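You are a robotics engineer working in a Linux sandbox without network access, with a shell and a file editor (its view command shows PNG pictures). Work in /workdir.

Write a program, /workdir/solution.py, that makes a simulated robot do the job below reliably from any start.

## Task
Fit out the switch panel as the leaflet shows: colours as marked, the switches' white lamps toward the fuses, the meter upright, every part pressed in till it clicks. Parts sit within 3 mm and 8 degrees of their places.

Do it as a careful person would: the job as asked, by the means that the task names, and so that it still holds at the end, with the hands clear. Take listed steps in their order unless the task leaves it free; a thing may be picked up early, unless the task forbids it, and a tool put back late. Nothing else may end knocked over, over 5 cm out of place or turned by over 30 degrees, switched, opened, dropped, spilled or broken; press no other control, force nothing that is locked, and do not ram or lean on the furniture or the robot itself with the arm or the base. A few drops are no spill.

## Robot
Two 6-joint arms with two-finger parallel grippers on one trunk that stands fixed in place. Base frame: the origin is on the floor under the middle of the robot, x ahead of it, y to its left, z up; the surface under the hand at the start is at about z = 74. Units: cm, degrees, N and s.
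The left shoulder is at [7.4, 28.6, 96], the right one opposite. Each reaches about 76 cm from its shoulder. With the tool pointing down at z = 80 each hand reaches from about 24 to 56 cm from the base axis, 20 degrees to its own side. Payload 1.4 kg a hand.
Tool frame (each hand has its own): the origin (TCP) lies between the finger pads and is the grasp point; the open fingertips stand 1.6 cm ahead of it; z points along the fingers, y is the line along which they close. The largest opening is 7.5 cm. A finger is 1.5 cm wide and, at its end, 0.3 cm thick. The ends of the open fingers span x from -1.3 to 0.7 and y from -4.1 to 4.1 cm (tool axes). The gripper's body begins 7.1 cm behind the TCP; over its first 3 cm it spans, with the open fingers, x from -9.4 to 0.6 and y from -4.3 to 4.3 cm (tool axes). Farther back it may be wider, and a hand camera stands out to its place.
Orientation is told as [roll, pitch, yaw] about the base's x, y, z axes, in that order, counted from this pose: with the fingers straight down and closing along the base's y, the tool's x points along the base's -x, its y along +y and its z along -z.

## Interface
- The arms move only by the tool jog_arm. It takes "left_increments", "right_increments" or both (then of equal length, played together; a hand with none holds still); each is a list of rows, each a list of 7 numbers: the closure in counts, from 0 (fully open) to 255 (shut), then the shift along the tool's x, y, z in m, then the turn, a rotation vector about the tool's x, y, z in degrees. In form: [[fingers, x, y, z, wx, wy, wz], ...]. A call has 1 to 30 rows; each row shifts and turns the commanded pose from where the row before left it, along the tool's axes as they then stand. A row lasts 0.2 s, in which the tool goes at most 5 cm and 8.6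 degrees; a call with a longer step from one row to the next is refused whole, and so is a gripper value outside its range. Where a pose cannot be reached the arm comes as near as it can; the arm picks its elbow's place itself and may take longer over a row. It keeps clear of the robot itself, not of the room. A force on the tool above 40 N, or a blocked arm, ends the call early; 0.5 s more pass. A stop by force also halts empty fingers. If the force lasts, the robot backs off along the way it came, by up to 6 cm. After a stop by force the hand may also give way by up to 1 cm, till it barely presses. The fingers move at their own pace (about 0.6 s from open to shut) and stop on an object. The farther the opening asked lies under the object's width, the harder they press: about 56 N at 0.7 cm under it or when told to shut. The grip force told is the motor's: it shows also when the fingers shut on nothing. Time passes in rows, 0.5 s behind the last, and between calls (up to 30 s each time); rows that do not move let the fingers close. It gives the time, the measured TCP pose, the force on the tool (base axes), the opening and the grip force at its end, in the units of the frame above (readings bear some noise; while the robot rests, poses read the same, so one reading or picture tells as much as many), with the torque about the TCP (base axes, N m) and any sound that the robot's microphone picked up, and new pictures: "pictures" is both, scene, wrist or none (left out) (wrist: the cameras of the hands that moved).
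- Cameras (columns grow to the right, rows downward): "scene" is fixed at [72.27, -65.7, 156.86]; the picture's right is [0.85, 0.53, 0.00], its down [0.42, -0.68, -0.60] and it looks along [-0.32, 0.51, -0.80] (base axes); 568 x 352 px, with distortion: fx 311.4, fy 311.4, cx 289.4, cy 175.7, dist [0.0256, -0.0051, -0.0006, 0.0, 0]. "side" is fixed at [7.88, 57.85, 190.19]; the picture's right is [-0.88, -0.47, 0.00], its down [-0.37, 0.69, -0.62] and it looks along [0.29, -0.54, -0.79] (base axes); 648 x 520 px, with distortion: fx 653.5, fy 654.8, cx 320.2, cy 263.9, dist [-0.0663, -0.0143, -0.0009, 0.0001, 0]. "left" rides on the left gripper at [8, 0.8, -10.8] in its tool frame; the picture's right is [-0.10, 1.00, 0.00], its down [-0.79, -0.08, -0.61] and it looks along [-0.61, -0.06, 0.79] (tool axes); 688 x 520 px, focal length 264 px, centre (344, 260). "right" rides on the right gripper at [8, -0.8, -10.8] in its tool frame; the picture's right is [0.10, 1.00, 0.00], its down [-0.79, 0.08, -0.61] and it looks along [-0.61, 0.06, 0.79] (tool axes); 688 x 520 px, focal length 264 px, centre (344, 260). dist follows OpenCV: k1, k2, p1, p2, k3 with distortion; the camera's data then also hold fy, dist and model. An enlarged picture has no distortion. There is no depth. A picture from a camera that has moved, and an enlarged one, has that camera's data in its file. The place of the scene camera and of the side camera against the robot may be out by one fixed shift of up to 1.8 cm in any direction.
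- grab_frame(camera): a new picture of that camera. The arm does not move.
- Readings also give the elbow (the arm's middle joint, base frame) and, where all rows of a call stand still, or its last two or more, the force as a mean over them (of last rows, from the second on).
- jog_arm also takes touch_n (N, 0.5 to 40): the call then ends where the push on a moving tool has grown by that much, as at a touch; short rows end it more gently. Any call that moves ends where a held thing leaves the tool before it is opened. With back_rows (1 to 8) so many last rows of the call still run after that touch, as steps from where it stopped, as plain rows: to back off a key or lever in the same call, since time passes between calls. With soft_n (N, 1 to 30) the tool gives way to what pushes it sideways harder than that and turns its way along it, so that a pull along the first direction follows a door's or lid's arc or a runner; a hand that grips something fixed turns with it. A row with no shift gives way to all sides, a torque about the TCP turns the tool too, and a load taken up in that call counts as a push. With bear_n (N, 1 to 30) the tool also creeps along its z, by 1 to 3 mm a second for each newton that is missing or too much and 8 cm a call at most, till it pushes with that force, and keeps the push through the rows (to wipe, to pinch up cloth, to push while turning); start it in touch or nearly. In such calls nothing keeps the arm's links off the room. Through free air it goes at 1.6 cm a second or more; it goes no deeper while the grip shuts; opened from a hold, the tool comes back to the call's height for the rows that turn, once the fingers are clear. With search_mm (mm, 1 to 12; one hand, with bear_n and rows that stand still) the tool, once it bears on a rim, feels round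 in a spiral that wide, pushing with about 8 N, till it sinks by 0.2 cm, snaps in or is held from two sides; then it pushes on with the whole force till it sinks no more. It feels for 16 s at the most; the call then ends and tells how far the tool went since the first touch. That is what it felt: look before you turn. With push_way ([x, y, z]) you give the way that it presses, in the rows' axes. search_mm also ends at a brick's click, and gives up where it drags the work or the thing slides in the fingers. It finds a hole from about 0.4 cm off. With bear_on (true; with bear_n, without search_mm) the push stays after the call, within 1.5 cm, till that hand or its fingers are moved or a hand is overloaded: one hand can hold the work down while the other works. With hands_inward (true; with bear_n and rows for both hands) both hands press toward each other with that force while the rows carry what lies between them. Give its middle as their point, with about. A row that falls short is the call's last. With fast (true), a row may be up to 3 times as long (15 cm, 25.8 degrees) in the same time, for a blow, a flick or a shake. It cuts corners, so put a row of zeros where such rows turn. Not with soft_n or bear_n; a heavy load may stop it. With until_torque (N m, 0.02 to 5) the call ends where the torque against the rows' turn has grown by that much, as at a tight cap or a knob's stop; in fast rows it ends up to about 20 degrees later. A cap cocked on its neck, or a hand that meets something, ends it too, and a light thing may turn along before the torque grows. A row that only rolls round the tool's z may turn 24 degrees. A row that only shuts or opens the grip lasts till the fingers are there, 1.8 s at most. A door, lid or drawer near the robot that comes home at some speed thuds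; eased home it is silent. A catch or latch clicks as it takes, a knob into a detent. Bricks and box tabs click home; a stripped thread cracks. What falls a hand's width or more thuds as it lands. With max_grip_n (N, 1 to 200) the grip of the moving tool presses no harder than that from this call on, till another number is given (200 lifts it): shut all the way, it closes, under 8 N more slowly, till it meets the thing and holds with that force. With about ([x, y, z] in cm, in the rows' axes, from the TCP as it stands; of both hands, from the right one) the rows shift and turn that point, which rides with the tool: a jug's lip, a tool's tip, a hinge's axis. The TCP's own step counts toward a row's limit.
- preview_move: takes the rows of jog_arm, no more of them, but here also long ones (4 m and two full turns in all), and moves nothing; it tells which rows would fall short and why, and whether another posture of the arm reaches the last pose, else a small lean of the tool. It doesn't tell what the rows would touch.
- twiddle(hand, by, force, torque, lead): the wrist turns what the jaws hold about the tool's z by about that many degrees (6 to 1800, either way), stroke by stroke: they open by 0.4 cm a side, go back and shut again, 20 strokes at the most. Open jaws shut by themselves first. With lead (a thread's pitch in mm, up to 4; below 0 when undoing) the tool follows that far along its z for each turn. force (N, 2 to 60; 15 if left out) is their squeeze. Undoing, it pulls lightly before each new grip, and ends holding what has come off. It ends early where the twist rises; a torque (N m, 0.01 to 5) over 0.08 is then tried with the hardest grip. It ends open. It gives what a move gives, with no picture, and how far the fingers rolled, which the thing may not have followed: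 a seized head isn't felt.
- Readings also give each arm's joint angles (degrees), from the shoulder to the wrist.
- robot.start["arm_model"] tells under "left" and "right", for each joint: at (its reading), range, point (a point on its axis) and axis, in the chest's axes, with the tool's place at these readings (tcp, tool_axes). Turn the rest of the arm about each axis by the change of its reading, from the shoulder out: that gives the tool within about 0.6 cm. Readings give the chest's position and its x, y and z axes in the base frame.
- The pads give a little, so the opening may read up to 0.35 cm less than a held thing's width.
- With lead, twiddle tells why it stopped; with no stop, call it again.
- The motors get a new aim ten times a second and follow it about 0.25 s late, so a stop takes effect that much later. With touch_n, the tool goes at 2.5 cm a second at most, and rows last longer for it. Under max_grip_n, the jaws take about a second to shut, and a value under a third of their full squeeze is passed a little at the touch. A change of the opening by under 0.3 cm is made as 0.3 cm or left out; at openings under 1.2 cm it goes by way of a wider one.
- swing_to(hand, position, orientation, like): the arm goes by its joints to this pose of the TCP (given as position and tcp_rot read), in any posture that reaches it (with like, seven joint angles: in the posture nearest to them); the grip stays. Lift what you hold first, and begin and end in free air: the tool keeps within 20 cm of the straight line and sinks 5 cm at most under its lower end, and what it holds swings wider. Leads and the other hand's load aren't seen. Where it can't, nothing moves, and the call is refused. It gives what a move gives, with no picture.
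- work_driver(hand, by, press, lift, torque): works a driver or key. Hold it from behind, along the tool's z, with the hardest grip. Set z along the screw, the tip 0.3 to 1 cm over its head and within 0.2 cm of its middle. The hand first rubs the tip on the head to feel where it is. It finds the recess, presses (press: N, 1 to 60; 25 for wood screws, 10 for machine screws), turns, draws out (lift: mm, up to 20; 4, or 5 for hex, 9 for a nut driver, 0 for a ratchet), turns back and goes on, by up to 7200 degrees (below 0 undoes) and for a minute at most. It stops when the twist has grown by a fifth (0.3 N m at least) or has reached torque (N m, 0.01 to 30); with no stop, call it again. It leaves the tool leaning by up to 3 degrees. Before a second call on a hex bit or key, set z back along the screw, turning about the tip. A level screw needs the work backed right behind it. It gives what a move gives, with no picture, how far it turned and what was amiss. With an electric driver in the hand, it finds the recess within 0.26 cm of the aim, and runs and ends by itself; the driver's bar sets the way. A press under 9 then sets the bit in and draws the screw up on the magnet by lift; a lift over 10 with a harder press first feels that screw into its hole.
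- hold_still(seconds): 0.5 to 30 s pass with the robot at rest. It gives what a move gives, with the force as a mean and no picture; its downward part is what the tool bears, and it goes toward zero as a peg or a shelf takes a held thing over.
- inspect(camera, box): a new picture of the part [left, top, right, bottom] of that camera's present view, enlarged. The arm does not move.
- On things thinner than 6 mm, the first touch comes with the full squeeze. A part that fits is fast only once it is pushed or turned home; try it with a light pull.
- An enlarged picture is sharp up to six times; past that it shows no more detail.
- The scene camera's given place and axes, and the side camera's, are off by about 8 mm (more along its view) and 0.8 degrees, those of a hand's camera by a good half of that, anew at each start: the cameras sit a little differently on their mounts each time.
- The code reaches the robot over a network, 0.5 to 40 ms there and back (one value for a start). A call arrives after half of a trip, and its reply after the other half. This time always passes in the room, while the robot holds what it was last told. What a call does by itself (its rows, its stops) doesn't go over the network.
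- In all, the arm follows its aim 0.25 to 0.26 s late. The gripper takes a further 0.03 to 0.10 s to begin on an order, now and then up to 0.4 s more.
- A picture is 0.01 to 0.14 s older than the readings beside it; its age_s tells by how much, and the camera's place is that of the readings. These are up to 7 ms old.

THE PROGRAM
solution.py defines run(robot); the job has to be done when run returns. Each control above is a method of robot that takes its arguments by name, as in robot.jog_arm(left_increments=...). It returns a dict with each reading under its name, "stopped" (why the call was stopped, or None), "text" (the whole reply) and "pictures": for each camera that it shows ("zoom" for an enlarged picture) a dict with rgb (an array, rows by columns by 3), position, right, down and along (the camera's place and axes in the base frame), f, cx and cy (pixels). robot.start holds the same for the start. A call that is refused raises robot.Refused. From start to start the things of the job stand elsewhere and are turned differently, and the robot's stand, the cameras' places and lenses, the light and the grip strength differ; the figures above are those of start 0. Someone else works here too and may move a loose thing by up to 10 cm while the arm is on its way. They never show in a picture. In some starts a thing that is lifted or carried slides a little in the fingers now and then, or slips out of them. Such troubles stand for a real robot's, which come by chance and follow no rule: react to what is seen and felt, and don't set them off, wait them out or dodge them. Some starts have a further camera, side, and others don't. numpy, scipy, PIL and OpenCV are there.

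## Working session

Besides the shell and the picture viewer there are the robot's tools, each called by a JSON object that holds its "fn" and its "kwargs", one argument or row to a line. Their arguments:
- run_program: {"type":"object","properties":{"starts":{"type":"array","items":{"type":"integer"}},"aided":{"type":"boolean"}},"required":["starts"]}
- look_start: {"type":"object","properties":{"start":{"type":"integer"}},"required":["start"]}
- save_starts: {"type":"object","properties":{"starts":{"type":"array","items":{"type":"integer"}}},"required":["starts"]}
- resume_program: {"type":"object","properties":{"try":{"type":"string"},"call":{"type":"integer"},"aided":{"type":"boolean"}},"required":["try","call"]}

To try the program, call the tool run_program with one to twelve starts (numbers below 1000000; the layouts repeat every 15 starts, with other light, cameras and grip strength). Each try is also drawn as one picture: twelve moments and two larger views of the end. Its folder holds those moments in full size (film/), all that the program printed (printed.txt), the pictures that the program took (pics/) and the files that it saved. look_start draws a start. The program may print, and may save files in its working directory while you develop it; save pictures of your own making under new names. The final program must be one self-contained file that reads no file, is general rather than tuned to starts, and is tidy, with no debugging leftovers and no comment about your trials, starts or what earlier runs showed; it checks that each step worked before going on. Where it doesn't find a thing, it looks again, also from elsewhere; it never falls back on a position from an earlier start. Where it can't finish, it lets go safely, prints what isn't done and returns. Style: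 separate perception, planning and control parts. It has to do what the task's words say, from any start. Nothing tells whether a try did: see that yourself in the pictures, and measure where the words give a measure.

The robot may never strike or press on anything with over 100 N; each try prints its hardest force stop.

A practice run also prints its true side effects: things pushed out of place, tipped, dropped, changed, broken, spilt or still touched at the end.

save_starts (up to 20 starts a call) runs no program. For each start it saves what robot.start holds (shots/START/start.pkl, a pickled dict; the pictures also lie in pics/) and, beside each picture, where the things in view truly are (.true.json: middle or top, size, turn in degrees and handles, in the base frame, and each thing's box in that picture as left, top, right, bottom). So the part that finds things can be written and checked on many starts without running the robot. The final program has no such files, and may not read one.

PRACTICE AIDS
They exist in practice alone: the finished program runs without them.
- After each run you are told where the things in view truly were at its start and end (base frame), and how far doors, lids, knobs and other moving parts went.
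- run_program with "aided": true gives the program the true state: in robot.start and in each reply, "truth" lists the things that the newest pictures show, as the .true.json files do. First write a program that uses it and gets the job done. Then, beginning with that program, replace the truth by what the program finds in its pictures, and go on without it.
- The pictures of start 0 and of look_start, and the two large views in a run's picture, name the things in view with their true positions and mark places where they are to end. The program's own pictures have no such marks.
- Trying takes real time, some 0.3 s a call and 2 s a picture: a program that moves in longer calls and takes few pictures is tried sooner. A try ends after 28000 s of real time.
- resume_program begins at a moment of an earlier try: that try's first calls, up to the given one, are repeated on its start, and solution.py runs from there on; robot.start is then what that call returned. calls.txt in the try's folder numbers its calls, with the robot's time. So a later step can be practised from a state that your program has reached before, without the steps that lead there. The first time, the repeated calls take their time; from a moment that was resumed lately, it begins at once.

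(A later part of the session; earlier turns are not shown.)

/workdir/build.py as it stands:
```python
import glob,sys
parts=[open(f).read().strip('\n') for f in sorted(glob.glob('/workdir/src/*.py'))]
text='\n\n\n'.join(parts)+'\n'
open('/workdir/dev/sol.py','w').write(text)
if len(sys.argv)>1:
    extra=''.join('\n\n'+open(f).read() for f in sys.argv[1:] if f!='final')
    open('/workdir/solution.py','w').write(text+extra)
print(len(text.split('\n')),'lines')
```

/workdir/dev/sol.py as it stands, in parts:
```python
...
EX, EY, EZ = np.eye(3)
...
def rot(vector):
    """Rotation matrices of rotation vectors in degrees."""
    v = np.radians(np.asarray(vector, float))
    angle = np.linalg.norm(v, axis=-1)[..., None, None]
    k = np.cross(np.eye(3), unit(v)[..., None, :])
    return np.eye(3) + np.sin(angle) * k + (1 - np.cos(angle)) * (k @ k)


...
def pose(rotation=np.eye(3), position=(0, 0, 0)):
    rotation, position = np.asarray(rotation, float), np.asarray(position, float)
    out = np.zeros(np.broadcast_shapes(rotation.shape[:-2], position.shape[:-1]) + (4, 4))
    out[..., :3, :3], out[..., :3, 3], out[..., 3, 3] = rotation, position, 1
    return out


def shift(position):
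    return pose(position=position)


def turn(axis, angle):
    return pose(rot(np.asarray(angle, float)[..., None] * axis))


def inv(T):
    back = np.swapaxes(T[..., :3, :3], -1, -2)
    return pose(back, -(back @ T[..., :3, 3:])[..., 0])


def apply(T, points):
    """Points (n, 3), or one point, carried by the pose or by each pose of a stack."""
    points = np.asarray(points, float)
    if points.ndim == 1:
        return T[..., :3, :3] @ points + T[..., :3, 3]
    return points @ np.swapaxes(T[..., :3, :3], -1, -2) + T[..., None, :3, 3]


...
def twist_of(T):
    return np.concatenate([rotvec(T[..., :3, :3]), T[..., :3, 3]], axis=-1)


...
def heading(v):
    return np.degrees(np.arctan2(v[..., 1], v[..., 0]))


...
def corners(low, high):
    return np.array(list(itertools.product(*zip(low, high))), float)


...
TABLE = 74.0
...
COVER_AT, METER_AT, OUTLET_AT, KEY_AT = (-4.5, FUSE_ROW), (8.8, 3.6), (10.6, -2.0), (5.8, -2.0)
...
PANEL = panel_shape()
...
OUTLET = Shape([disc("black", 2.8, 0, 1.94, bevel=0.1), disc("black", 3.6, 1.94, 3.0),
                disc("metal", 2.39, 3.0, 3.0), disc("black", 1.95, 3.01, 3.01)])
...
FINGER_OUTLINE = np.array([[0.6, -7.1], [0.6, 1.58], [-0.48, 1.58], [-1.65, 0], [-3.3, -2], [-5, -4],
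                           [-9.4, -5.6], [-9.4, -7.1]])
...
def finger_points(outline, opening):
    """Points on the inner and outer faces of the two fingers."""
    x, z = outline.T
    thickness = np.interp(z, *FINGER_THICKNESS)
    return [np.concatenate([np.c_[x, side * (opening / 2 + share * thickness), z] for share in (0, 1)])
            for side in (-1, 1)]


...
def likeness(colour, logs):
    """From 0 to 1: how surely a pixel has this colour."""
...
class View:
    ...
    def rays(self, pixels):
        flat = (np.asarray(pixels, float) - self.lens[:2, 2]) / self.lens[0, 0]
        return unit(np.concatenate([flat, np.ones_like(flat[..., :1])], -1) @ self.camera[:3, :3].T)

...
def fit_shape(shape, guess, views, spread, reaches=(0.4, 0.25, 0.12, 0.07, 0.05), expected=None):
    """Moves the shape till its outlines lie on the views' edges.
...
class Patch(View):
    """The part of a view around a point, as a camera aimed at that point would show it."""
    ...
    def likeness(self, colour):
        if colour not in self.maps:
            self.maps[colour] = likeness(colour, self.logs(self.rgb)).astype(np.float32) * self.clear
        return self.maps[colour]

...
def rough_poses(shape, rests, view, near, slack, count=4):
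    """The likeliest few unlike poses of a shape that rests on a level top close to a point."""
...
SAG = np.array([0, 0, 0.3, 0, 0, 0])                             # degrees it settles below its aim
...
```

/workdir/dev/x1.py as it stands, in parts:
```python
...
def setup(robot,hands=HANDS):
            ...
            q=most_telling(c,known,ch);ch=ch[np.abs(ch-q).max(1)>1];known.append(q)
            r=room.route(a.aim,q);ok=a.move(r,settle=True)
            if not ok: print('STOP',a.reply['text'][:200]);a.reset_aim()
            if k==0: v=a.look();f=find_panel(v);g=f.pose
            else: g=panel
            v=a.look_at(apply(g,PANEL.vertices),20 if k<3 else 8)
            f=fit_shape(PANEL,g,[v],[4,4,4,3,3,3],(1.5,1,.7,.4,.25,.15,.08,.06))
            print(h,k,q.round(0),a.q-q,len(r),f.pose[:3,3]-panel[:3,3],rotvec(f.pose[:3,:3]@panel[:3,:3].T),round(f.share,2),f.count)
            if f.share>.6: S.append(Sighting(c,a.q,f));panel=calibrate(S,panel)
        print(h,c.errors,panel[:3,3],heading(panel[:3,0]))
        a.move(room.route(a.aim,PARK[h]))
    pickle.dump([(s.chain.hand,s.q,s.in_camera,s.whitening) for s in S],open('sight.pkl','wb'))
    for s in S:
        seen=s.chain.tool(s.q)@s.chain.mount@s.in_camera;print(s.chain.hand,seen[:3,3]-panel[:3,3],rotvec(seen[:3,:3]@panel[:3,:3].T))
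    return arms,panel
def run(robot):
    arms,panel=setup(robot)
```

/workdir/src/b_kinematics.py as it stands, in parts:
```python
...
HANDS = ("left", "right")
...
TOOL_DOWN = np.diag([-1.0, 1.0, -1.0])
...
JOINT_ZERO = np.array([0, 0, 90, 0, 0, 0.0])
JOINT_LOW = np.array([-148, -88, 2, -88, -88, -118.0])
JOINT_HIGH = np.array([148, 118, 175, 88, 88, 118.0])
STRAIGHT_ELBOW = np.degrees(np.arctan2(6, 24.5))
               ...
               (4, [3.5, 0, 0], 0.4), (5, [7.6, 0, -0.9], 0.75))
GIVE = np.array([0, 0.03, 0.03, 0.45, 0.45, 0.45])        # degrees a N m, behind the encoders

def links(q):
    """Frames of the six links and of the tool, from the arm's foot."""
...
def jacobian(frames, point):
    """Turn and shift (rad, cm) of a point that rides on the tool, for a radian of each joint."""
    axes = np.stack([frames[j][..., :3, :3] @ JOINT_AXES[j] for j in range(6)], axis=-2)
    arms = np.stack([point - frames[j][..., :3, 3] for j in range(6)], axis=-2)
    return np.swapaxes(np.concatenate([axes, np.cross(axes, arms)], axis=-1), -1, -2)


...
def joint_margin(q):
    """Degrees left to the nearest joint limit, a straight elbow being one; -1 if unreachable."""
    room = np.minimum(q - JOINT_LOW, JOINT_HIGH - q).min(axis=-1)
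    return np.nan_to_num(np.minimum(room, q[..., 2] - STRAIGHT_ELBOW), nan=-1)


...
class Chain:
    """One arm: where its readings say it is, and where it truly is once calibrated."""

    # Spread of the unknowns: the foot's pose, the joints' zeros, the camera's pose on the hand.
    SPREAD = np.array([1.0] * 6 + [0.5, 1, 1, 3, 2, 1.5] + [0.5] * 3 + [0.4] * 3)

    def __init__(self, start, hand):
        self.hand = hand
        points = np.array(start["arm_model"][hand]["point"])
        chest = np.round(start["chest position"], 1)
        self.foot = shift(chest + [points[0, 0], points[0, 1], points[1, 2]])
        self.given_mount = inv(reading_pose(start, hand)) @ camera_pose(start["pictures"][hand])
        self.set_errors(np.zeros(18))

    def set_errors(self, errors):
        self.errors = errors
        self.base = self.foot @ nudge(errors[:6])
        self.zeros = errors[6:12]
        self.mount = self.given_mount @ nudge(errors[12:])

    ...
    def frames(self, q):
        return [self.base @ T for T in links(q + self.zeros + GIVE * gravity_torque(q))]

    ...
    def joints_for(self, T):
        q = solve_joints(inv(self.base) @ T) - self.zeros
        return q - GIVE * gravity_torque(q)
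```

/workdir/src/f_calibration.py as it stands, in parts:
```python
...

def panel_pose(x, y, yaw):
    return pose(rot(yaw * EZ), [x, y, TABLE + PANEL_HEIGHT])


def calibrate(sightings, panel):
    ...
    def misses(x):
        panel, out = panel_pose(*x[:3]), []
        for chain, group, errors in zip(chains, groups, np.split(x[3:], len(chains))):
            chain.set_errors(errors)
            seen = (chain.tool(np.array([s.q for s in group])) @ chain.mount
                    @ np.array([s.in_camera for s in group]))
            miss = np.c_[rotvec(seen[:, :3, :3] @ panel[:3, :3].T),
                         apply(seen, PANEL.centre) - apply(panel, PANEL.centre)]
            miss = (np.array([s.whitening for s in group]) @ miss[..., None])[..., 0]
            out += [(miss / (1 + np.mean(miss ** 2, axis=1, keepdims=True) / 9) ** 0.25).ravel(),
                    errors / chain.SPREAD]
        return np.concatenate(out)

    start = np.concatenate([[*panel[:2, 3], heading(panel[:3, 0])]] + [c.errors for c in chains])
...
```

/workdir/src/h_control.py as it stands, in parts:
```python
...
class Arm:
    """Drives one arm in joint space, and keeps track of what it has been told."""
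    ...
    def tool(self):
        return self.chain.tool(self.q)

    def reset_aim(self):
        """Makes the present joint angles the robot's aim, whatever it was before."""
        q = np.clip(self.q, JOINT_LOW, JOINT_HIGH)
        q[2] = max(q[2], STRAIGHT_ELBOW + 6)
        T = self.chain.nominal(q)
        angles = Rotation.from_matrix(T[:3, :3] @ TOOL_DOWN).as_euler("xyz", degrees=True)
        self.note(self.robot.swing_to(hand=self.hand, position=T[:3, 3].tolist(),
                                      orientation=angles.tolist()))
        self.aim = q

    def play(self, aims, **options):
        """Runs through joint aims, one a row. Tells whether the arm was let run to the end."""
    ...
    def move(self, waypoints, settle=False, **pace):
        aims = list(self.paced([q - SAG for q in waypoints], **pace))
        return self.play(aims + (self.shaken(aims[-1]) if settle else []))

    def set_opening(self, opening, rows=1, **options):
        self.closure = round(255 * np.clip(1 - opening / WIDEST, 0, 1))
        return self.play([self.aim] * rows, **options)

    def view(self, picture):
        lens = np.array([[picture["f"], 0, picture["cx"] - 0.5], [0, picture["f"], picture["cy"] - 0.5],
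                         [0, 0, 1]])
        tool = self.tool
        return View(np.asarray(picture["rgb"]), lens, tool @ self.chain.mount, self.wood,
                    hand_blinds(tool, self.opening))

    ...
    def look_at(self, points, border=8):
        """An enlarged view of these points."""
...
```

View /workdir/v/a.png

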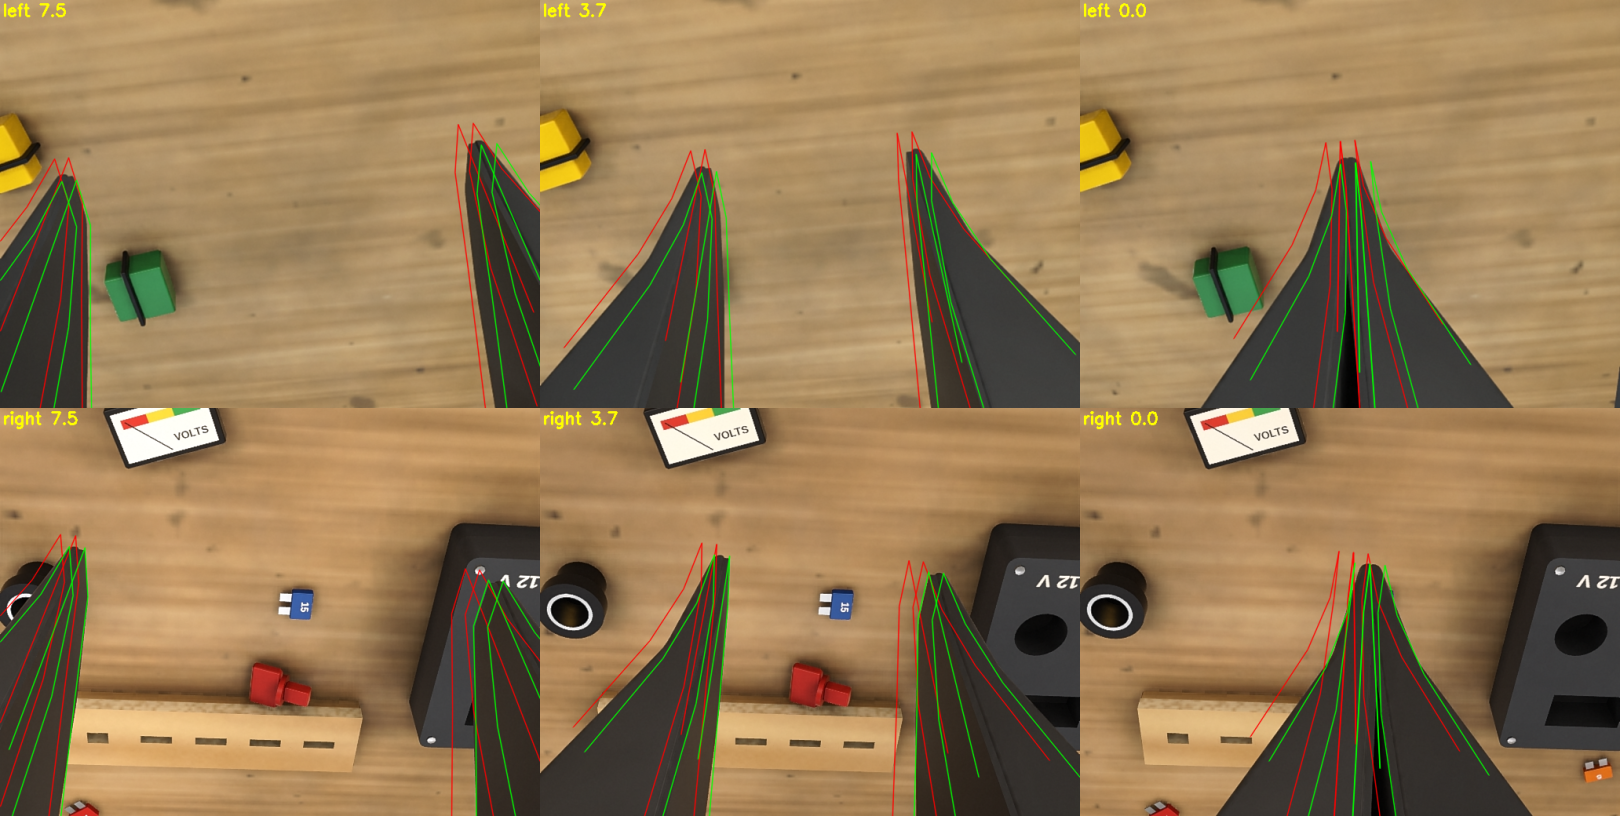

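```bash
cd /workdir && python3 - <<'E'
s=open('src/b_kinematics.py').read()
s=s.replace("JOINT_LOW = np.array([-148, -88, 2, -88, -88, -118.0])","JOINT_LOW = np.array([-148, -88, 25, -88, -88, -118.0])      # the elbow is kept bent")
s=s.replace("GIVE = np.array([0, 0.03, 0.03, 0.45, 0.45, 0.45])  ","GIVE = np.array([0, 0.05, 0.05, 0.35, 0.4, 0.4])    ")
s=s.replace('''    """Degrees left to the nearest joint limit, a straight elbow being one; -1 if unreachable."""
    room = np.minimum(q - JOINT_LOW, JOINT_HIGH - q).min(axis=-1)
    return np.nan_to_num(np.minimum(room, q[..., 2] - STRAIGHT_ELBOW), nan=-1)''','''    """Degrees left to the nearest joint limit; -1 if unreachable."""
    return np.nan_to_num(np.minimum(q - JOINT_LOW, JOINT_HIGH - q).min(axis=-1), nan=-1)''')
s=s.replace("SPREAD = np.array([1.0] * 6 + [0.5, 1, 1, 3, 2, 1.5] + [0.5] * 3 + [0.4] * 3)","SPREAD = np.array([0.4, 1.2, 0.5] + [1.0] * 3 + [0.5, 1, 1, 3, 2, 3] + [0.4] * 3 + [0.5] * 3)")
s=s.replace("        self.set_errors(np.zeros(18))\n","        self.fingertips = []        # pairs of a point on the tool and its ray in the camera\n        self.set_errors(np.zeros(18))\n")
open('src/b_kinematics.py','w').write(s)
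s=open('src/h_control.py').read()
s=s.replace("        q[2] = max(q[2], STRAIGHT_ELBOW + 6)\n","")
open('src/h_control.py','w').write(s)
s=open('src/f_calibration.py').read()
s=s.replace('''def panel_pose(''','''def find_fingertip(view, tool, tip):
    """The camera's ray to a fingertip that stands out against the bench, or None."""
    patch = Patch(view, apply(tool, tip), 1.0, 100)
    patch.clear[:] = 1
    dark = (patch.likeness("black") > 0.5).astype(np.uint8)
    _, labels, stats, _ = cv2.connectedComponentsWithStats(dark)
    if len(stats) != 2 or not dark[-1].any():
        return None
    rows, columns = np.nonzero(dark)
    crest = rows < rows.min() + 8
    if rows.min() < 10 or not 10 < np.ptp(columns[crest]) < 40:
        return None
    ray = patch.rays([columns[crest].mean(), rows.min()])
    return view.camera[:3, :3].T @ ray


def panel_pose(''')
s=s.replace('''                    errors / chain.SPREAD]
''','''                    errors / chain.SPREAD]
            out += [np.cross(apply(inv(chain.mount), tip), ray) / 0.03 for tip, ray in chain.fingertips]
''')
open('src/f_calibration.py','w').write(s)
s=open('dev/x1.py').read()
s=s.replace("PARK=","""import builtins
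LOG=open('log.txt','w')
def print(*a): builtins.print(*a,file=LOG,flush=True)
PARK=""",1)
s=s.replace("            if f.share>.6:","""            for sd in(-1,1):
                tip=np.array([.6,sd*(a.opening/2+.12),1.58])
                if sum(t[1]*sd>0 for t,_ in c.fingertips)<1 and k>2:
                    vv=a.look_at(apply(a.tool,[tip]));ray=find_fingertip(vv,a.tool,tip)
                    if ray is not None: c.fingertips.append((tip,ray));print('tip',sd,np.cross(apply(inv(c.mount),tip),ray),np.cross(apply(inv(c.given_mount),tip),ray))
            if f.share>.6:""")
s=s.replace("    for s in S:\n        seen","    pickle.dump(({h:a.chain.errors for h,a in arms.items()},panel,{h:a.chain.fingertips for h,a in arms.items()}),open('cal.pkl','wb'))\n    for s in S:\n        seen")
s=s[:s.index("def run(robot)")]
s+='''
def tool_at(p,az=0,tilt=0,roll=0): return pose(rot(az*EZ)@rot(-tilt*EY)@TOOL_DOWN@rot(roll*EZ),p)
def wrench(a):
    r=a.reply;h=a.hand;return np.r_[np.array(r[h+'_ft_torque']),r.get(h+'_mean force',r[h+'_ft_force'])]
def extra(a): return [l for l in a.reply['text'].split('\\n') if not l.startswith(('left_','right_','chest','time',a.hand+' joints allow'))]
def quick(robot,n):
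    arms={h:Arm(robot,h) for h in HANDS};E,panel,_=pickle.load(open(f'/workdir/dev/cal_{n}.pkl','rb'))
    for a in arms.values(): a.chain.set_errors(E[a.hand]);a.reset_aim();a.move([PARK[a.hand]])
    return arms,panel
'''
open('dev/x1.py','w').write(s)
open('dev/x2.py','w').write('''
def run(robot):
    arms,panel=setup(robot)
    a=arms['right'];c=a.chain;a.set_opening(0);K0=np.radians([80,80,80,10,10,10.]);out=[]
    for p,az,tilt,roll in(([40,-56,0],-37,0,0),([42,-57,0],-37,35,0),([40,-56,0],0,30,50),([45,-58,0],-70,30,-40)):
        T=tool_at(p,az,tilt,roll);P=apply(T,np.concatenate(finger_points(FINGER_OUTLINE,0)));T=shift((TABLE-P[:,2].min())*EZ)@T
        q=c.joints_for(T);a.move([c.joints_for(shift(12*EZ)@T),c.joints_for(shift(1*EZ)@T)],settle=True);a.play([a.aim]*3)
        print('hover',q,a.tool[:3,3]-T[:3,3],wrench(a))
        F=c.frames(q);tip=apply(T,[.5,0,1.58]);J=jacobian(F,tip)[3:]/100
        for f in([0,0,0],[0,0,-3],[0,0,-6],[0,0,-12],[0,0,-18],[4,0,-18],[-4,0,-18],[0,4,-18],[0,-4,-18],[0,0,-24],[0,0,-6]):
            dq=J.T@f/K0;ok=a.play(list(np.linspace(a.aim,q+dq,5)[1:]));a.play([a.aim]*3)
            Jt=jacobian(links(a.q),links(a.q)[-1][:3,3]);Jt[3:]/=100
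            print(f,'dq',a.aim-a.q,'tau',-Jt.T@wrench(a),'F',wrench(a)[3:],'tip',apply(a.tool,[.5,0,1.58])-tip,extra(a));out.append((a.aim,a.q,wrench(a),Jt))
            if not ok: break
        a.move([q,c.joints_for(shift(12*EZ)@T)])
        if not ok: a.reset_aim()
    pickle.dump(out,open('k.pkl','wb'))
''')
E
python3 build.py dev/x1.py dev/x2.py
```

```text
1070 lines
```

{"fn": "run_program", "kwargs": {
  "starts": [0,4]
}}

```text
start 0: the program ran to its end; ended at 323 s after 171 calls; force stops 0; side effects: none; picture: runs/013_start0/film.png
truly, at the start (base frame, cm): yellow panel switch middle [40.3, 19.5, 75.2], turned -166.0 degrees; orange panel fuse middle [60.8, -14.7, 74.2], turned 112.0 degrees; blue panel switch middle [34.3, -2.0, 75.2], turned 66.0 degrees; red panel fuse middle [66.6, -45.4, 74.2], turned 127.0 degrees; green panel switch middle [49.9, 25.4, 75.2], turned 95.0 degrees; blue panel fuse middle [47.5, -31.6, 74.2], turned 180.0 degrees; red panel switch middle [63.3, 0.7, 75.2], turned -47.0 degrees; yellow panel fuse middle [29.2, -27.2, 74.2], turned -131.0 degrees; volt meter middle [36.2, -38.8, 75.4], turned 109.0 degrees; round power outlet middle [46.8, -46.1, 75.5], turned -113.0 degrees; master key middle [53.5, -32.0, 74.9], turned -1.0 degrees; fuse cover middle [65.6, 18.2, 75.2], turned -97.0 degrees; switch panel middle [48.5, -10.0, 76.4], turned -90.0 degrees; fuse block middle [57.5, -36.2, 74.8], turned -90.0 degrees
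truly, at the end (base frame, cm): yellow panel switch middle [40.3, 19.5, 75.2], turned -166.0 degrees; orange panel fuse middle [60.8, -14.7, 74.2], turned 112.0 degrees; blue panel switch middle [34.3, -2.0, 75.2], turned 66.0 degrees; red panel fuse middle [66.6, -45.4, 74.2], turned 127.0 degrees; green panel switch middle [49.9, 25.4, 75.2], turned 95.0 degrees; blue panel fuse middle [47.5, -31.6, 74.2], turned 180.0 degrees; red panel switch middle [63.3, 0.7, 75.2], turned -47.0 degrees; yellow panel fuse middle [29.2, -27.2, 74.2], turned -131.0 degrees; volt meter middle [36.2, -38.8, 75.4], turned 109.0 degrees; round power outlet middle [46.8, -46.1, 75.5], turned -113.0 degrees; master key middle [53.5, -32.0, 74.9], turned -1.0 degrees; fuse cover middle [65.6, 18.2, 75.2], turned -97.0 degrees; fuse block middle [57.5, -36.2, 74.8], turned -90.0 degrees; scrap tray middle [55.0, -93.0, 75.3], turned -90.0 degrees

start 4: the program ran to its end; ended at 323 s after 175 calls; force stops 0; side effects: none; picture: runs/013_start4/film.png
truly, at the start (base frame, cm): yellow panel switch middle [33.3, 17.5, 75.2], turned -158.0 degrees; orange panel fuse middle [53.8, -33.8, 74.2], turned 161.0 degrees; blue panel switch middle [70.3, 35.8, 75.2], turned -164.0 degrees; red panel fuse middle [51.0, -24.6, 74.2], turned -85.0 degrees; green panel switch middle [56.4, 26.0, 75.2], turned -107.0 degrees; blue panel fuse middle [75.3, -29.1, 74.2], turned -145.0 degrees; red panel switch middle [43.7, 29.0, 75.2], turned 136.0 degrees; yellow panel fuse middle [70.2, -20.4, 74.2], turned 34.0 degrees; volt meter middle [65.4, -1.8, 75.4], turned -129.0 degrees; round power outlet middle [41.1, -2.7, 75.5], turned 147.0 degrees; master key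 middle [61.8, -39.7, 74.9], turned -40.0 degrees; fuse cover middle [70.0, 15.8, 75.2], turned 96.0 degrees; switch panel middle [53.5, 5.0, 76.4], turned -90.0 degrees
truly, at the end (base frame, cm): yellow panel switch middle [33.3, 17.5, 75.2], turned -158.0 degrees; orange panel fuse middle [53.8, -33.8, 74.2], turned 161.0 degrees; blue panel switch middle [70.3, 35.8, 75.2], turned -164.0 degrees; red panel fuse middle [51.0, -24.6, 74.2], turned -85.0 degrees; green panel switch middle [56.4, 26.0, 75.2], turned -107.0 degrees; blue panel fuse middle [75.3, -29.1, 74.2], turned -145.0 degrees; red panel switch middle [43.7, 29.0, 75.2], turned 136.0 degrees; yellow panel fuse middle [70.2, -20.4, 74.2], turned 34.0 degrees; volt meter middle [65.4, -1.8, 75.4], turned -129.0 degrees; round power outlet middle [41.1, -2.7, 75.5], turned 147.0 degrees; master key middle [61.8, -39.7, 74.9], turned -40.0 degrees; fuse cover middle [70.0, 15.8, 75.2], turned 96.0 degrees; scrap tray middle [60.0, -78.0, 75.3], turned -90.0 degrees; split diaphragm middle [63.0, -91.0, 75.0], turned -90.0 degrees; fuse block middle [62.5, -21.2, 74.8], turned -90.0 degrees
```

```bash
cd /workdir && cp runs/013_start0/cal.pkl dev/cal_0.pkl; cp runs/013_start4/cal.pkl dev/cal_4.pkl; grep -E "^tip|STOP" runs/013_start*/log.txt; grep -A60 -m1 hover runs/013_start0/log.txt | cut -c1-220 | head -26; python3 - <<'E'
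import pickle,numpy as np
np.set_printoptions(precision=2,suppress=True,linewidth=170)
for s in(0,4):
    o=pickle.load(open(f'/workdir/runs/013_start{s}/k.pkl','rb'))
    dq=np.radians([x[0]-x[1] for x in o]);tau=np.array([-x[3].T@x[2] for x in o])
    for j in range(6):
        A=np.c_[dq[:,j],np.ones(len(dq))];k=np.linalg.lstsq(A,tau[:,j],rcond=None)[0];print(s,j,k,(A@k-tau[:,j]).std().round(3),tau[:,j].std().round(2))
E
```

```text
runs/013_start0/log.txt:tip -1 [ 0.01 -0.05 -0.  ] [-0.31  0.04 -0.08]
runs/013_start0/log.txt:tip 1 [-0.05  0.04  0.02] [-0.32  0.23  0.12]
runs/013_start0/log.txt:tip -1 [ 0.   -0.11 -0.01] [-0.22  0.11 -0.04]
runs/013_start0/log.txt:tip 1 [-0.04  0.08  0.02] [-0.23  0.49  0.11]
runs/013_start4/log.txt:tip -1 [ 0.02 -0.03  0.  ] [-0.21 -0.56 -0.11]
runs/013_start4/log.txt:tip -1 [-0.07 -0.03 -0.02] [-0.09  0.06 -0.02]
runs/013_start4/log.txt:tip 1 [-0.06  0.08  0.02] [-0.13  0.58  0.09]
hover [-37.06  57.86  69.9   51.36   1.22  -1.1 ] [ 0.16 -0.12  1.05] [-0.01  0.02  0.02  1.45 -1.25 -0.11]
[0, 0, 0] dq [-0.02  0.92  0.08 -0.54  0.11 -0.  ] tau [ 0.03 -0.18 -0.81 -0.74  0.   -0.  ] F [-2.36  1.73  0.95] tip [ 0.14 -0.04  0.72] []
[0, 0, -3] dq [ 0.04  1.36 -0.09 -0.28  0.12 -0.  ] tau [ 0.04  0.51  0.24 -0.08  0.02 -0.01] F [ 0.1  -0.15  1.32] tip [ 0.1  -0.07  0.14] []
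[0, 0, -6] dq [ 0.05  2.01  0.21 -0.9   0.12 -0.  ] tau [-0.16  2.49  1.52  0.11  0.   -0.03] F [ 1.59 -0.69  5.4 ] tip [ 0.06 -0.06 -0.06] []
[0, 0, -12] dq [-0.05  3.64  0.96 -2.51  0.12 -0.  ] tau [ 0.07  4.43  2.23 -0.27 -0.   -0.  ] F [ 0.71 -0.68 10.47] tip [ 0.08  0.02 -0.15] []
[0, 0, -18] dq [ 0.12  5.2   1.86 -4.18  0.23  0.1 ] tau [-0.06  6.5   3.01 -0.66  0.    0.01] F [ 0.36 -0.1  15.82] tip [ 0.03 -0.08 -0.24] []
[4, 0, -18] dq [ 0.54  4.66  1.1  -8.8  -2.08  0.67] tau [ 0.69  5.08  0.55 -2.35 -0.32  0.04] F [-6.53  3.07 15.85] tip [ 0.26  0.13 -0.26] []
[-4, 0, -18] dq [-0.49  5.49  2.98  0.01  2.43 -0.58] tau [-1.15  7.66  4.66  0.4   0.42 -0.11] F [ 5.43 -0.81 16.36] tip [-0.17 -0.16 -0.25] []
[0, 4, -18] dq [ 0.8   5.37  2.74 -1.1  -2.81  0.79] tau [ 1.14  7.32  4.   -0.08 -0.53  0.11] F [ 0.67 -3.75 16.52] tip [ 0.13  0.25 -0.27] []
[0, -4, -18] dq [-0.72  4.67  1.51 -7.82  3.25 -0.7 ] tau [-1.25  6.07  1.75 -1.7   0.49 -0.18] F [-1.31  4.85 16.81] tip [-0.05 -0.27 -0.26] []
[0, 0, -24] dq [ 0.12  6.72  2.73 -5.87  0.12  0.1 ] tau [-0.09  9.48  4.7  -0.63 -0.03  0.  ] F [ 1.6  -0.94 22.44] tip [-0.02 -0.09 -0.37] []
[0, 0, -6] dq [ 0.13  1.86  0.45 -1.13  0.23 -0.  ] tau [-0.14  2.1   0.9  -0.28  0.06  0.01] F [-0.01  0.36  5.23] tip [ 0.05 -0.07 -0.07] []
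hover [-36.46  37.95 114.17  -8.24   1.54  -0.79] [ 0.08 -0.26  1.2 ] [ 0.02 -0.01 -0.03  0.25  0.23 -0.17]
[0, 0, 0] dq [ 0.16  0.86  0.36 -0.94  0.23  0.21] tau [ 0.02  0.4   0.17  0.02  0.02 -0.03] F [-0.21  0.12  1.14] tip [ 0.11 -0.17  0.65] []
[0, 0, -3] dq [0.16 1.26 0.53 0.69 0.22 0.21] tau [ 0.04  1.32  0.51  0.12 -0.02  0.  ] F [-0.92  0.6   3.57] tip [-0.37  0.18  0.01] []
[0, 0, -6] dq [0.22 2.19 1.05 2.53 0.23 0.21] tau [ 0.    2.75  1.91  0.71 -0.03 -0.  ] F [ 0.65 -0.45  6.26] tip [-0.44  0.17 -0.04] []
[0, 0, -12] dq [0.11 3.91 2.23 6.   0.11 0.21] tau [ 0.22  4.63  2.45  0.85 -0.12  0.01] F [-1.59  0.62 11.35] tip [-0.53  0.29 -0.19] []
[0, 0, -18] dq [0.12 5.67 3.29 9.46 0.09 0.11] tau [ 0.12  7.18  4.76  1.84 -0.07  0.05] F [ 0.62 -0.93 16.31] tip [-0.71  0.42 -0.37] []
[4, 0, -18] dq [ 0.77  5.17  2.37  5.52 -2.09  0.78] tau [ 1.    6.4   2.81  0.76 -0.45  0.17] F [-4.64  0.61 16.88] tip [-0.41  0.44 -0.27] []
[-4, 0, -18] dq [-0.46  6.45  4.67 14.65  2.78 -0.56] tau [-0.08  0.26  0.24  0.16  0.07 -0.04] F [0.23 0.05 0.29] tip [-0.18 -0.09  0.17] ['stops so far: 1']
hover [-45.82  41.73 105.01  10.3  -19.8    7.1 ] [-0.04 -0.08  0.82] [-0.01 -0.01 -0.05  0.46 -0.16 -0.49]
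[0, 0, 0] dq [ 0.04  0.95  0.31 -0.6  -0.09 -0.1 ] tau [-0.01  0.64  0.44  0.08  0.09 -0.06] F [ 0.31 -0.21  1.59] tip [ 0.19 -0.27  0.74] ['stops so far: 1']
[0, 0, -3] dq [ 0.08  1.12  0.21  0.38  0.75 -0.32] tau [ 0.    1.11  0.45 -0.    0.16 -0.05] F [-0.51  0.42  3.06] tip [-0.3   0.06 -0.01] ['stops so far: 1']
[0, 0, -6] dq [ 0.07  1.93  0.7   1.14  1.7  -0.64] tau [ 0.03  2.26  1.33  0.24  0.31 -0.12] F [ 0.19 -0.24  5.66] tip [-0.36  0.04 -0.08] ['stops so far: 1']
[0, 0, -12] dq [ 0.07  3.54  1.61  2.83  3.78 -1.28] tau [ 0.21  4.72  2.72  0.54  0.6  -0.23] F [-0.09 -0.47 11.65] tip [-0.44  0.02 -0.23] ['stops so far: 1']
[0, 0, -18] dq [ 0.03  5.04  2.78  3.98  5.98 -1.83] tau [-0.02  6.48  3.15  0.39  1.06 -0.26] F [-1.46  1.15 16.8 ] tip [-0.54  0.11 -0.37] ['stops so far: 1']
0 0 [85.71 -0.04] 0.225 0.65
0 1 [73.55 -0.27] 1.332 2.93
0 2 [64.84  0.39] 1.09 1.8
0 3 [ 8.53 -0.03] 0.438 0.82
0 4 [ 9.9  -0.04] 0.077 0.65
0 5 [9.38 0.  ] 0.041 0.18
4 0 [76.45  0.23] 0.273 0.62
4 1 [74.8  -0.11] 1.332 2.95
4 2 [65.75  0.18] 1.01 1.72
4 3 [ 6.95 -0.02] 0.384 0.69
4 4 [10.17 -0.04] 0.087 0.69
4 5 [9.97 0.03] 0.043 0.19
```

```bash
cd /workdir && sed -i 's/opening\/2+.12/opening\/2+.185/' dev/x1.py
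cat > dev/x3.py <<'E'
K0=np.radians([80,80,80,10,10,10.])
def push(a,T,point,f,rows=4,hold=2,**k):
    q=a.chain.joints_for(T);J=jacobian(a.chain.frames(q),point)[3:]/100
    dq=J.T@np.array(f,float)/K0
    return a.play(list(np.linspace(a.aim,q+dq-SAG,rows+1)[1:])+[q+dq-SAG]*hold,**k)
def locate(a,S,rests,near):
    v=a.look_at(near+corners([-3,-3,0],[3,3,3]));rs=rough_poses(S,rests,v,near,1.5)
    fs=[fit_shape(S,r,[v],[1,1,10,.5,.5,.15]) for r in rs];f=max(fs,key=lambda f:f.share);print('found',f.pose[:3,3],f.share,[round(f.share,2) for f in fs]);return f.pose
def inhand(a,S,G):
    g=a.tool@G;v=a.look_at(apply(g,S.vertices));f=fit_shape(S,g,[v],[3,3,3,.3,.3,.3]);G2=inv(a.tool)@f.pose
    print('inhand',twist_of(inv(G)@G2),round(f.share,2),f.count,np.sqrt(np.diag(np.linalg.inv(f.information+1e-3*np.eye(6)))).round(3));return G2
def seepanel(a,panel):
    v=a.look_at(apply(panel,PANEL.vertices));f=fit_shape(PANEL,panel,[v],[.5,.5,.5,.3,.3,.3],(.3,.15,.08,.05))
    print('panel',twist_of(inv(panel)@f.pose),round(f.share,2),f.count);return f.pose
def run(robot):
    arms,panel=quick(robot,0);a=arms['right'];c=a.chain;S=OUTLET
    T=tool_at([46.8,-46.1,82],-20,15);a.move([c.joints_for(shift(8*EZ)@T),c.joints_for(T)],settle=True)
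    P=locate(a,S,[np.eye(4)],np.array([46.8,-46.1,74]))
    T=tool_at(P[:3,3],-20,15);T=shift(P[:3,3]+2.2*EZ-apply(T,[0,0,1.5]))@T
    a.set_opening(5.5);a.move([c.joints_for(T)],settle=True,step=1);print('at',twist_of(inv(T)@a.tool))
    a.set_opening(0,rows=3);print('closed',a.opening,a.reply['right_finger_force'],twist_of(inv(T)@a.tool),extra(a))
    G=inv(a.tool)@pose(panel[:3,:3],P[:3,3]);a.move([c.joints_for(shift(8*EZ)@T)],settle=True,step=1.5);G=inhand(a,S,G)
    hole=panel@shift([*OUTLET_AT,0]);Tt=tool_at([0,0,0],10,15);G=G@turn(EZ,heading(inv(Tt@G)[:3,:3]@panel[:3,0]))
    a.move([c.joints_for(shift(4*EZ)@hole@inv(G)),c.joints_for(shift(.4*EZ)@hole@inv(G))],settle=True,step=2)
    panel=seepanel(a,panel);G=inhand(a,S,G);hole=panel@shift([*OUTLET_AT,0])
    rel=lambda:twist_of(inv(hole)@a.tool@G)
    for off in([.3,0],[0,-.2],[-.15,0],[0,.1],[0,0]):
        H=hole@shift([*off,0]);a.move([c.joints_for(shift(.3*EZ)@H@inv(G))],settle=True);print('OFF',off,rel())
        for f in(2,4,7):
            push(a,H@inv(G),H[:3,3],[0,0,-f]);print(f,rel(),wrench(a)[3:],extra(a))
        if rel()[5]<-.3: break
        a.move([c.joints_for(shift(.6*EZ)@H@inv(G))])
    for f in(5,8,11,14,17,20,24,28):
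        H=hole@shift([0,0,rel()[5]-.1]);push(a,H@inv(G),H[:3,3],[0,0,-f]);print(f,rel(),wrench(a)[3:],extra(a))
    push(a,H@inv(G),H[:3,3],[0,0,-1]);inhand(a,S,G);a.set_opening(5.5,rows=3);a.move([c.joints_for(shift(8*EZ)@a.tool)],settle=True)
    p2=seepanel(a,panel);g=p2@shift([*OUTLET_AT,-1.94]);v=a.look_at(apply(g,S.vertices));f=fit_shape(S,g,[v],[1,1,1,.03,.03,.5]);print('seated',twist_of(inv(g)@f.pose),f.share)
E
python3 build.py dev/x1.py dev/x3.py
```

```text
1070 lines
```

{"fn": "run_program", "kwargs": {
  "starts": [0]
}}

```text
start 0: the program ran to its end; ended at 99 s after 53 calls; force stops 0; side effects: none; picture: runs/014_start0/film.png
truly, at the start (base frame, cm): yellow panel switch middle [40.3, 19.5, 75.2], turned -166.0 degrees; orange panel fuse middle [60.8, -14.7, 74.2], turned 112.0 degrees; blue panel switch middle [34.3, -2.0, 75.2], turned 66.0 degrees; red panel fuse middle [66.6, -45.4, 74.2], turned 127.0 degrees; green panel switch middle [49.9, 25.4, 75.2], turned 95.0 degrees; blue panel fuse middle [47.5, -31.6, 74.2], turned 180.0 degrees; red panel switch middle [63.3, 0.7, 75.2], turned -47.0 degrees; yellow panel fuse middle [29.2, -27.2, 74.2], turned -131.0 degrees; volt meter middle [36.2, -38.8, 75.4], turned 109.0 degrees; round power outlet middle [46.8, -46.1, 75.5], turned -113.0 degrees; master key middle [53.5, -32.0, 74.9], turned -1.0 degrees; fuse cover middle [65.6, 18.2, 75.2], turned -97.0 degrees; switch panel middle [48.5, -10.0, 76.4], turned -90.0 degrees; fuse block middle [57.5, -36.2, 74.8], turned -90.0 degrees
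truly, at the end (base frame, cm): yellow panel switch middle [40.3, 19.5, 75.2], turned -166.0 degrees; orange panel fuse middle [60.8, -14.7, 74.2], turned 112.0 degrees; blue panel switch middle [34.3, -2.0, 75.2], turned 66.0 degrees; red panel fuse middle [66.6, -45.4, 74.2], turned 127.0 degrees; green panel switch middle [49.9, 25.4, 75.2], turned 95.0 degrees; blue panel fuse middle [47.5, -31.6, 74.2], turned 180.0 degrees; red panel switch middle [63.3, 0.7, 75.2], turned -47.0 degrees; yellow panel fuse middle [29.2, -27.2, 74.2], turned -131.0 degrees; volt meter middle [36.2, -38.8, 75.4], turned 109.0 degrees; round power outlet middle [46.9, -20.6, 78.7], turned -97.0 degrees; master key middle [53.5, -32.0, 74.9], turned -1.0 degrees; fuse cover middle [65.6, 18.2, 75.2], turned -97.0 degrees; switch panel middle [48.5, -10.0, 76.4], turned -90.0 degrees; fuse block middle [57.5, -36.2, 74.8], turned -90.0 degrees; panel leaflet middle [80.9, -11.7, 87.3], turned -93.0 degrees
```

```bash
cd /workdir && cat runs/014_start0/log.txt | cut -c1-250
```

```text
found [ 46.29 -45.81  73.96] 0.9929078014184397 [np.float64(0.99), np.float64(0.99), np.float64(0.99), np.float64(0.99)]
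at [-0.09 -0.05  0.04 -0.06  0.01 -0.04]
closed 3.47 56.1 [ 0.05  0.02 -0.07 -0.03  0.13 -0.06] []
inhand [-0.24 -0.26 -0.19 -0.13  0.    0.06] 0.97 129 [ 0.24  0.32 11.9   0.04  0.01  0.04]
panel [-0.   -0.02 -0.01  0.02 -0.   -0.05] 0.89 610
inhand [ 0.28  0.27  0.05 -0.01  0.    0.01] 0.76 128 [ 0.29  0.5  14.93  0.06  0.02  0.05]
OFF [0.3, 0] [-0.09 -0.05 -0.03  0.33  0.06  0.21]
2 [-0.2  -0.16  0.02  0.27 -0.07  0.13] [ 0.3  -0.09  0.71] []
4 [-0.48 -0.12 -0.16  0.4  -0.17 -0.03] [-0.32 -0.29  3.66] []
7 [-0.53 -0.15  0.01  0.29 -0.2  -0.07] [0.72 0.12 5.62] []
OFF [0, -0.2] [ 0.07 -0.02 -0.29 -0.04 -0.09  0.31]
2 [-0.23 -0.09 -0.28 -0.   -0.27  0.14] [1.49 0.35 0.97] []
4 [-0.5  -0.15 -0.27  0.01 -0.4  -0.02] [-0.83 -0.67  3.68] []
7 [-0.57 -0.16 -0.26  0.01 -0.43 -0.06] [-0.67 -0.19  6.21] []
OFF [-0.15, 0] [-0.35 -0.17 -0.3  -0.17 -0.12  0.21]
2 [-0.5  -0.11 -0.3  -0.17 -0.16  0.08] [-1.61 -0.23  0.51] []
4 [-0.58 -0.23 -0.2  -0.21 -0.24 -0.04] [-0.81 -0.19  3.  ] []
7 [-0.64 -0.22 -0.27 -0.17 -0.26 -0.08] [-0.25 -0.15  6.08] []
OFF [0, 0.1] [-0.12  0.01 -0.18 -0.12  0.16  0.17]
2 [-0.4  -0.15 -0.17 -0.07 -0.05 -0.02] [1.89 0.44 1.11] []
4 [-0.54 -0.09 -0.17 -0.06 -0.09 -0.1 ] [-2.03 -0.44  1.13] []
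7 [-0.36 -0.16 -0.12 -0.09 -0.04 -0.27] [ 0.57 -0.05  1.67] []
OFF [0, 0] [ 0.11 -0.13 -0.21 -0.09  0.28  0.41]
2 [-0.37 -0.14 -0.26  0.01 -0.08  0.09] [1.   0.91 0.94] []
4 [-0.58 -0.3  -0.12 -0.03 -0.24 -0.04] [ 0.15 -0.83  3.44] []
7 [-0.71 -0.33 -0.11 -0.03 -0.29 -0.1 ] [-2.15 -1.3   5.39] []
5 [-0.99 -0.38 -0.18  0.05 -0.43 -0.05] [-0.3  -0.37  4.2 ] []
8 [-1.03 -0.41 -0.11  0.01 -0.45 -0.11] [-0.29 -0.82  8.13] []
11 [-1.1  -0.39 -0.14  0.04 -0.49 -0.16] [ 2.02  0.01 11.64] []
14 [-1.28 -0.35 -0.14  0.03 -0.52 -0.23] [-1.87 -0.59 13.88] []
17 [-1.4  -0.37 -0.13  0.02 -0.55 -0.27] [-2.16 -0.91 16.33] []
20 [-1.43 -0.38 -0.19  0.   -0.6  -0.31] [ 0.07 -0.11 19.77] []
24 [-1.59 -0.41 -0.16  0.   -0.68 -0.42] [-0.4  -0.25 23.61] []
28 [-2.12 -0.54 -0.18  0.08 -0.94 -0.74] [ 0.43  0.23 26.74] []
inhand [-1.23 -0.27  0.53  0.02 -0.07  0.02] 0.91 128 [ 0.54  0.36 10.56  0.04  0.01  0.04]
panel [ 0.02 -0.07 -0.03 -0.02  0.    0.02] 0.94 680
seated [-0.   -0.02  0.   -0.    0.    0.35] 0.03571428571428571
```

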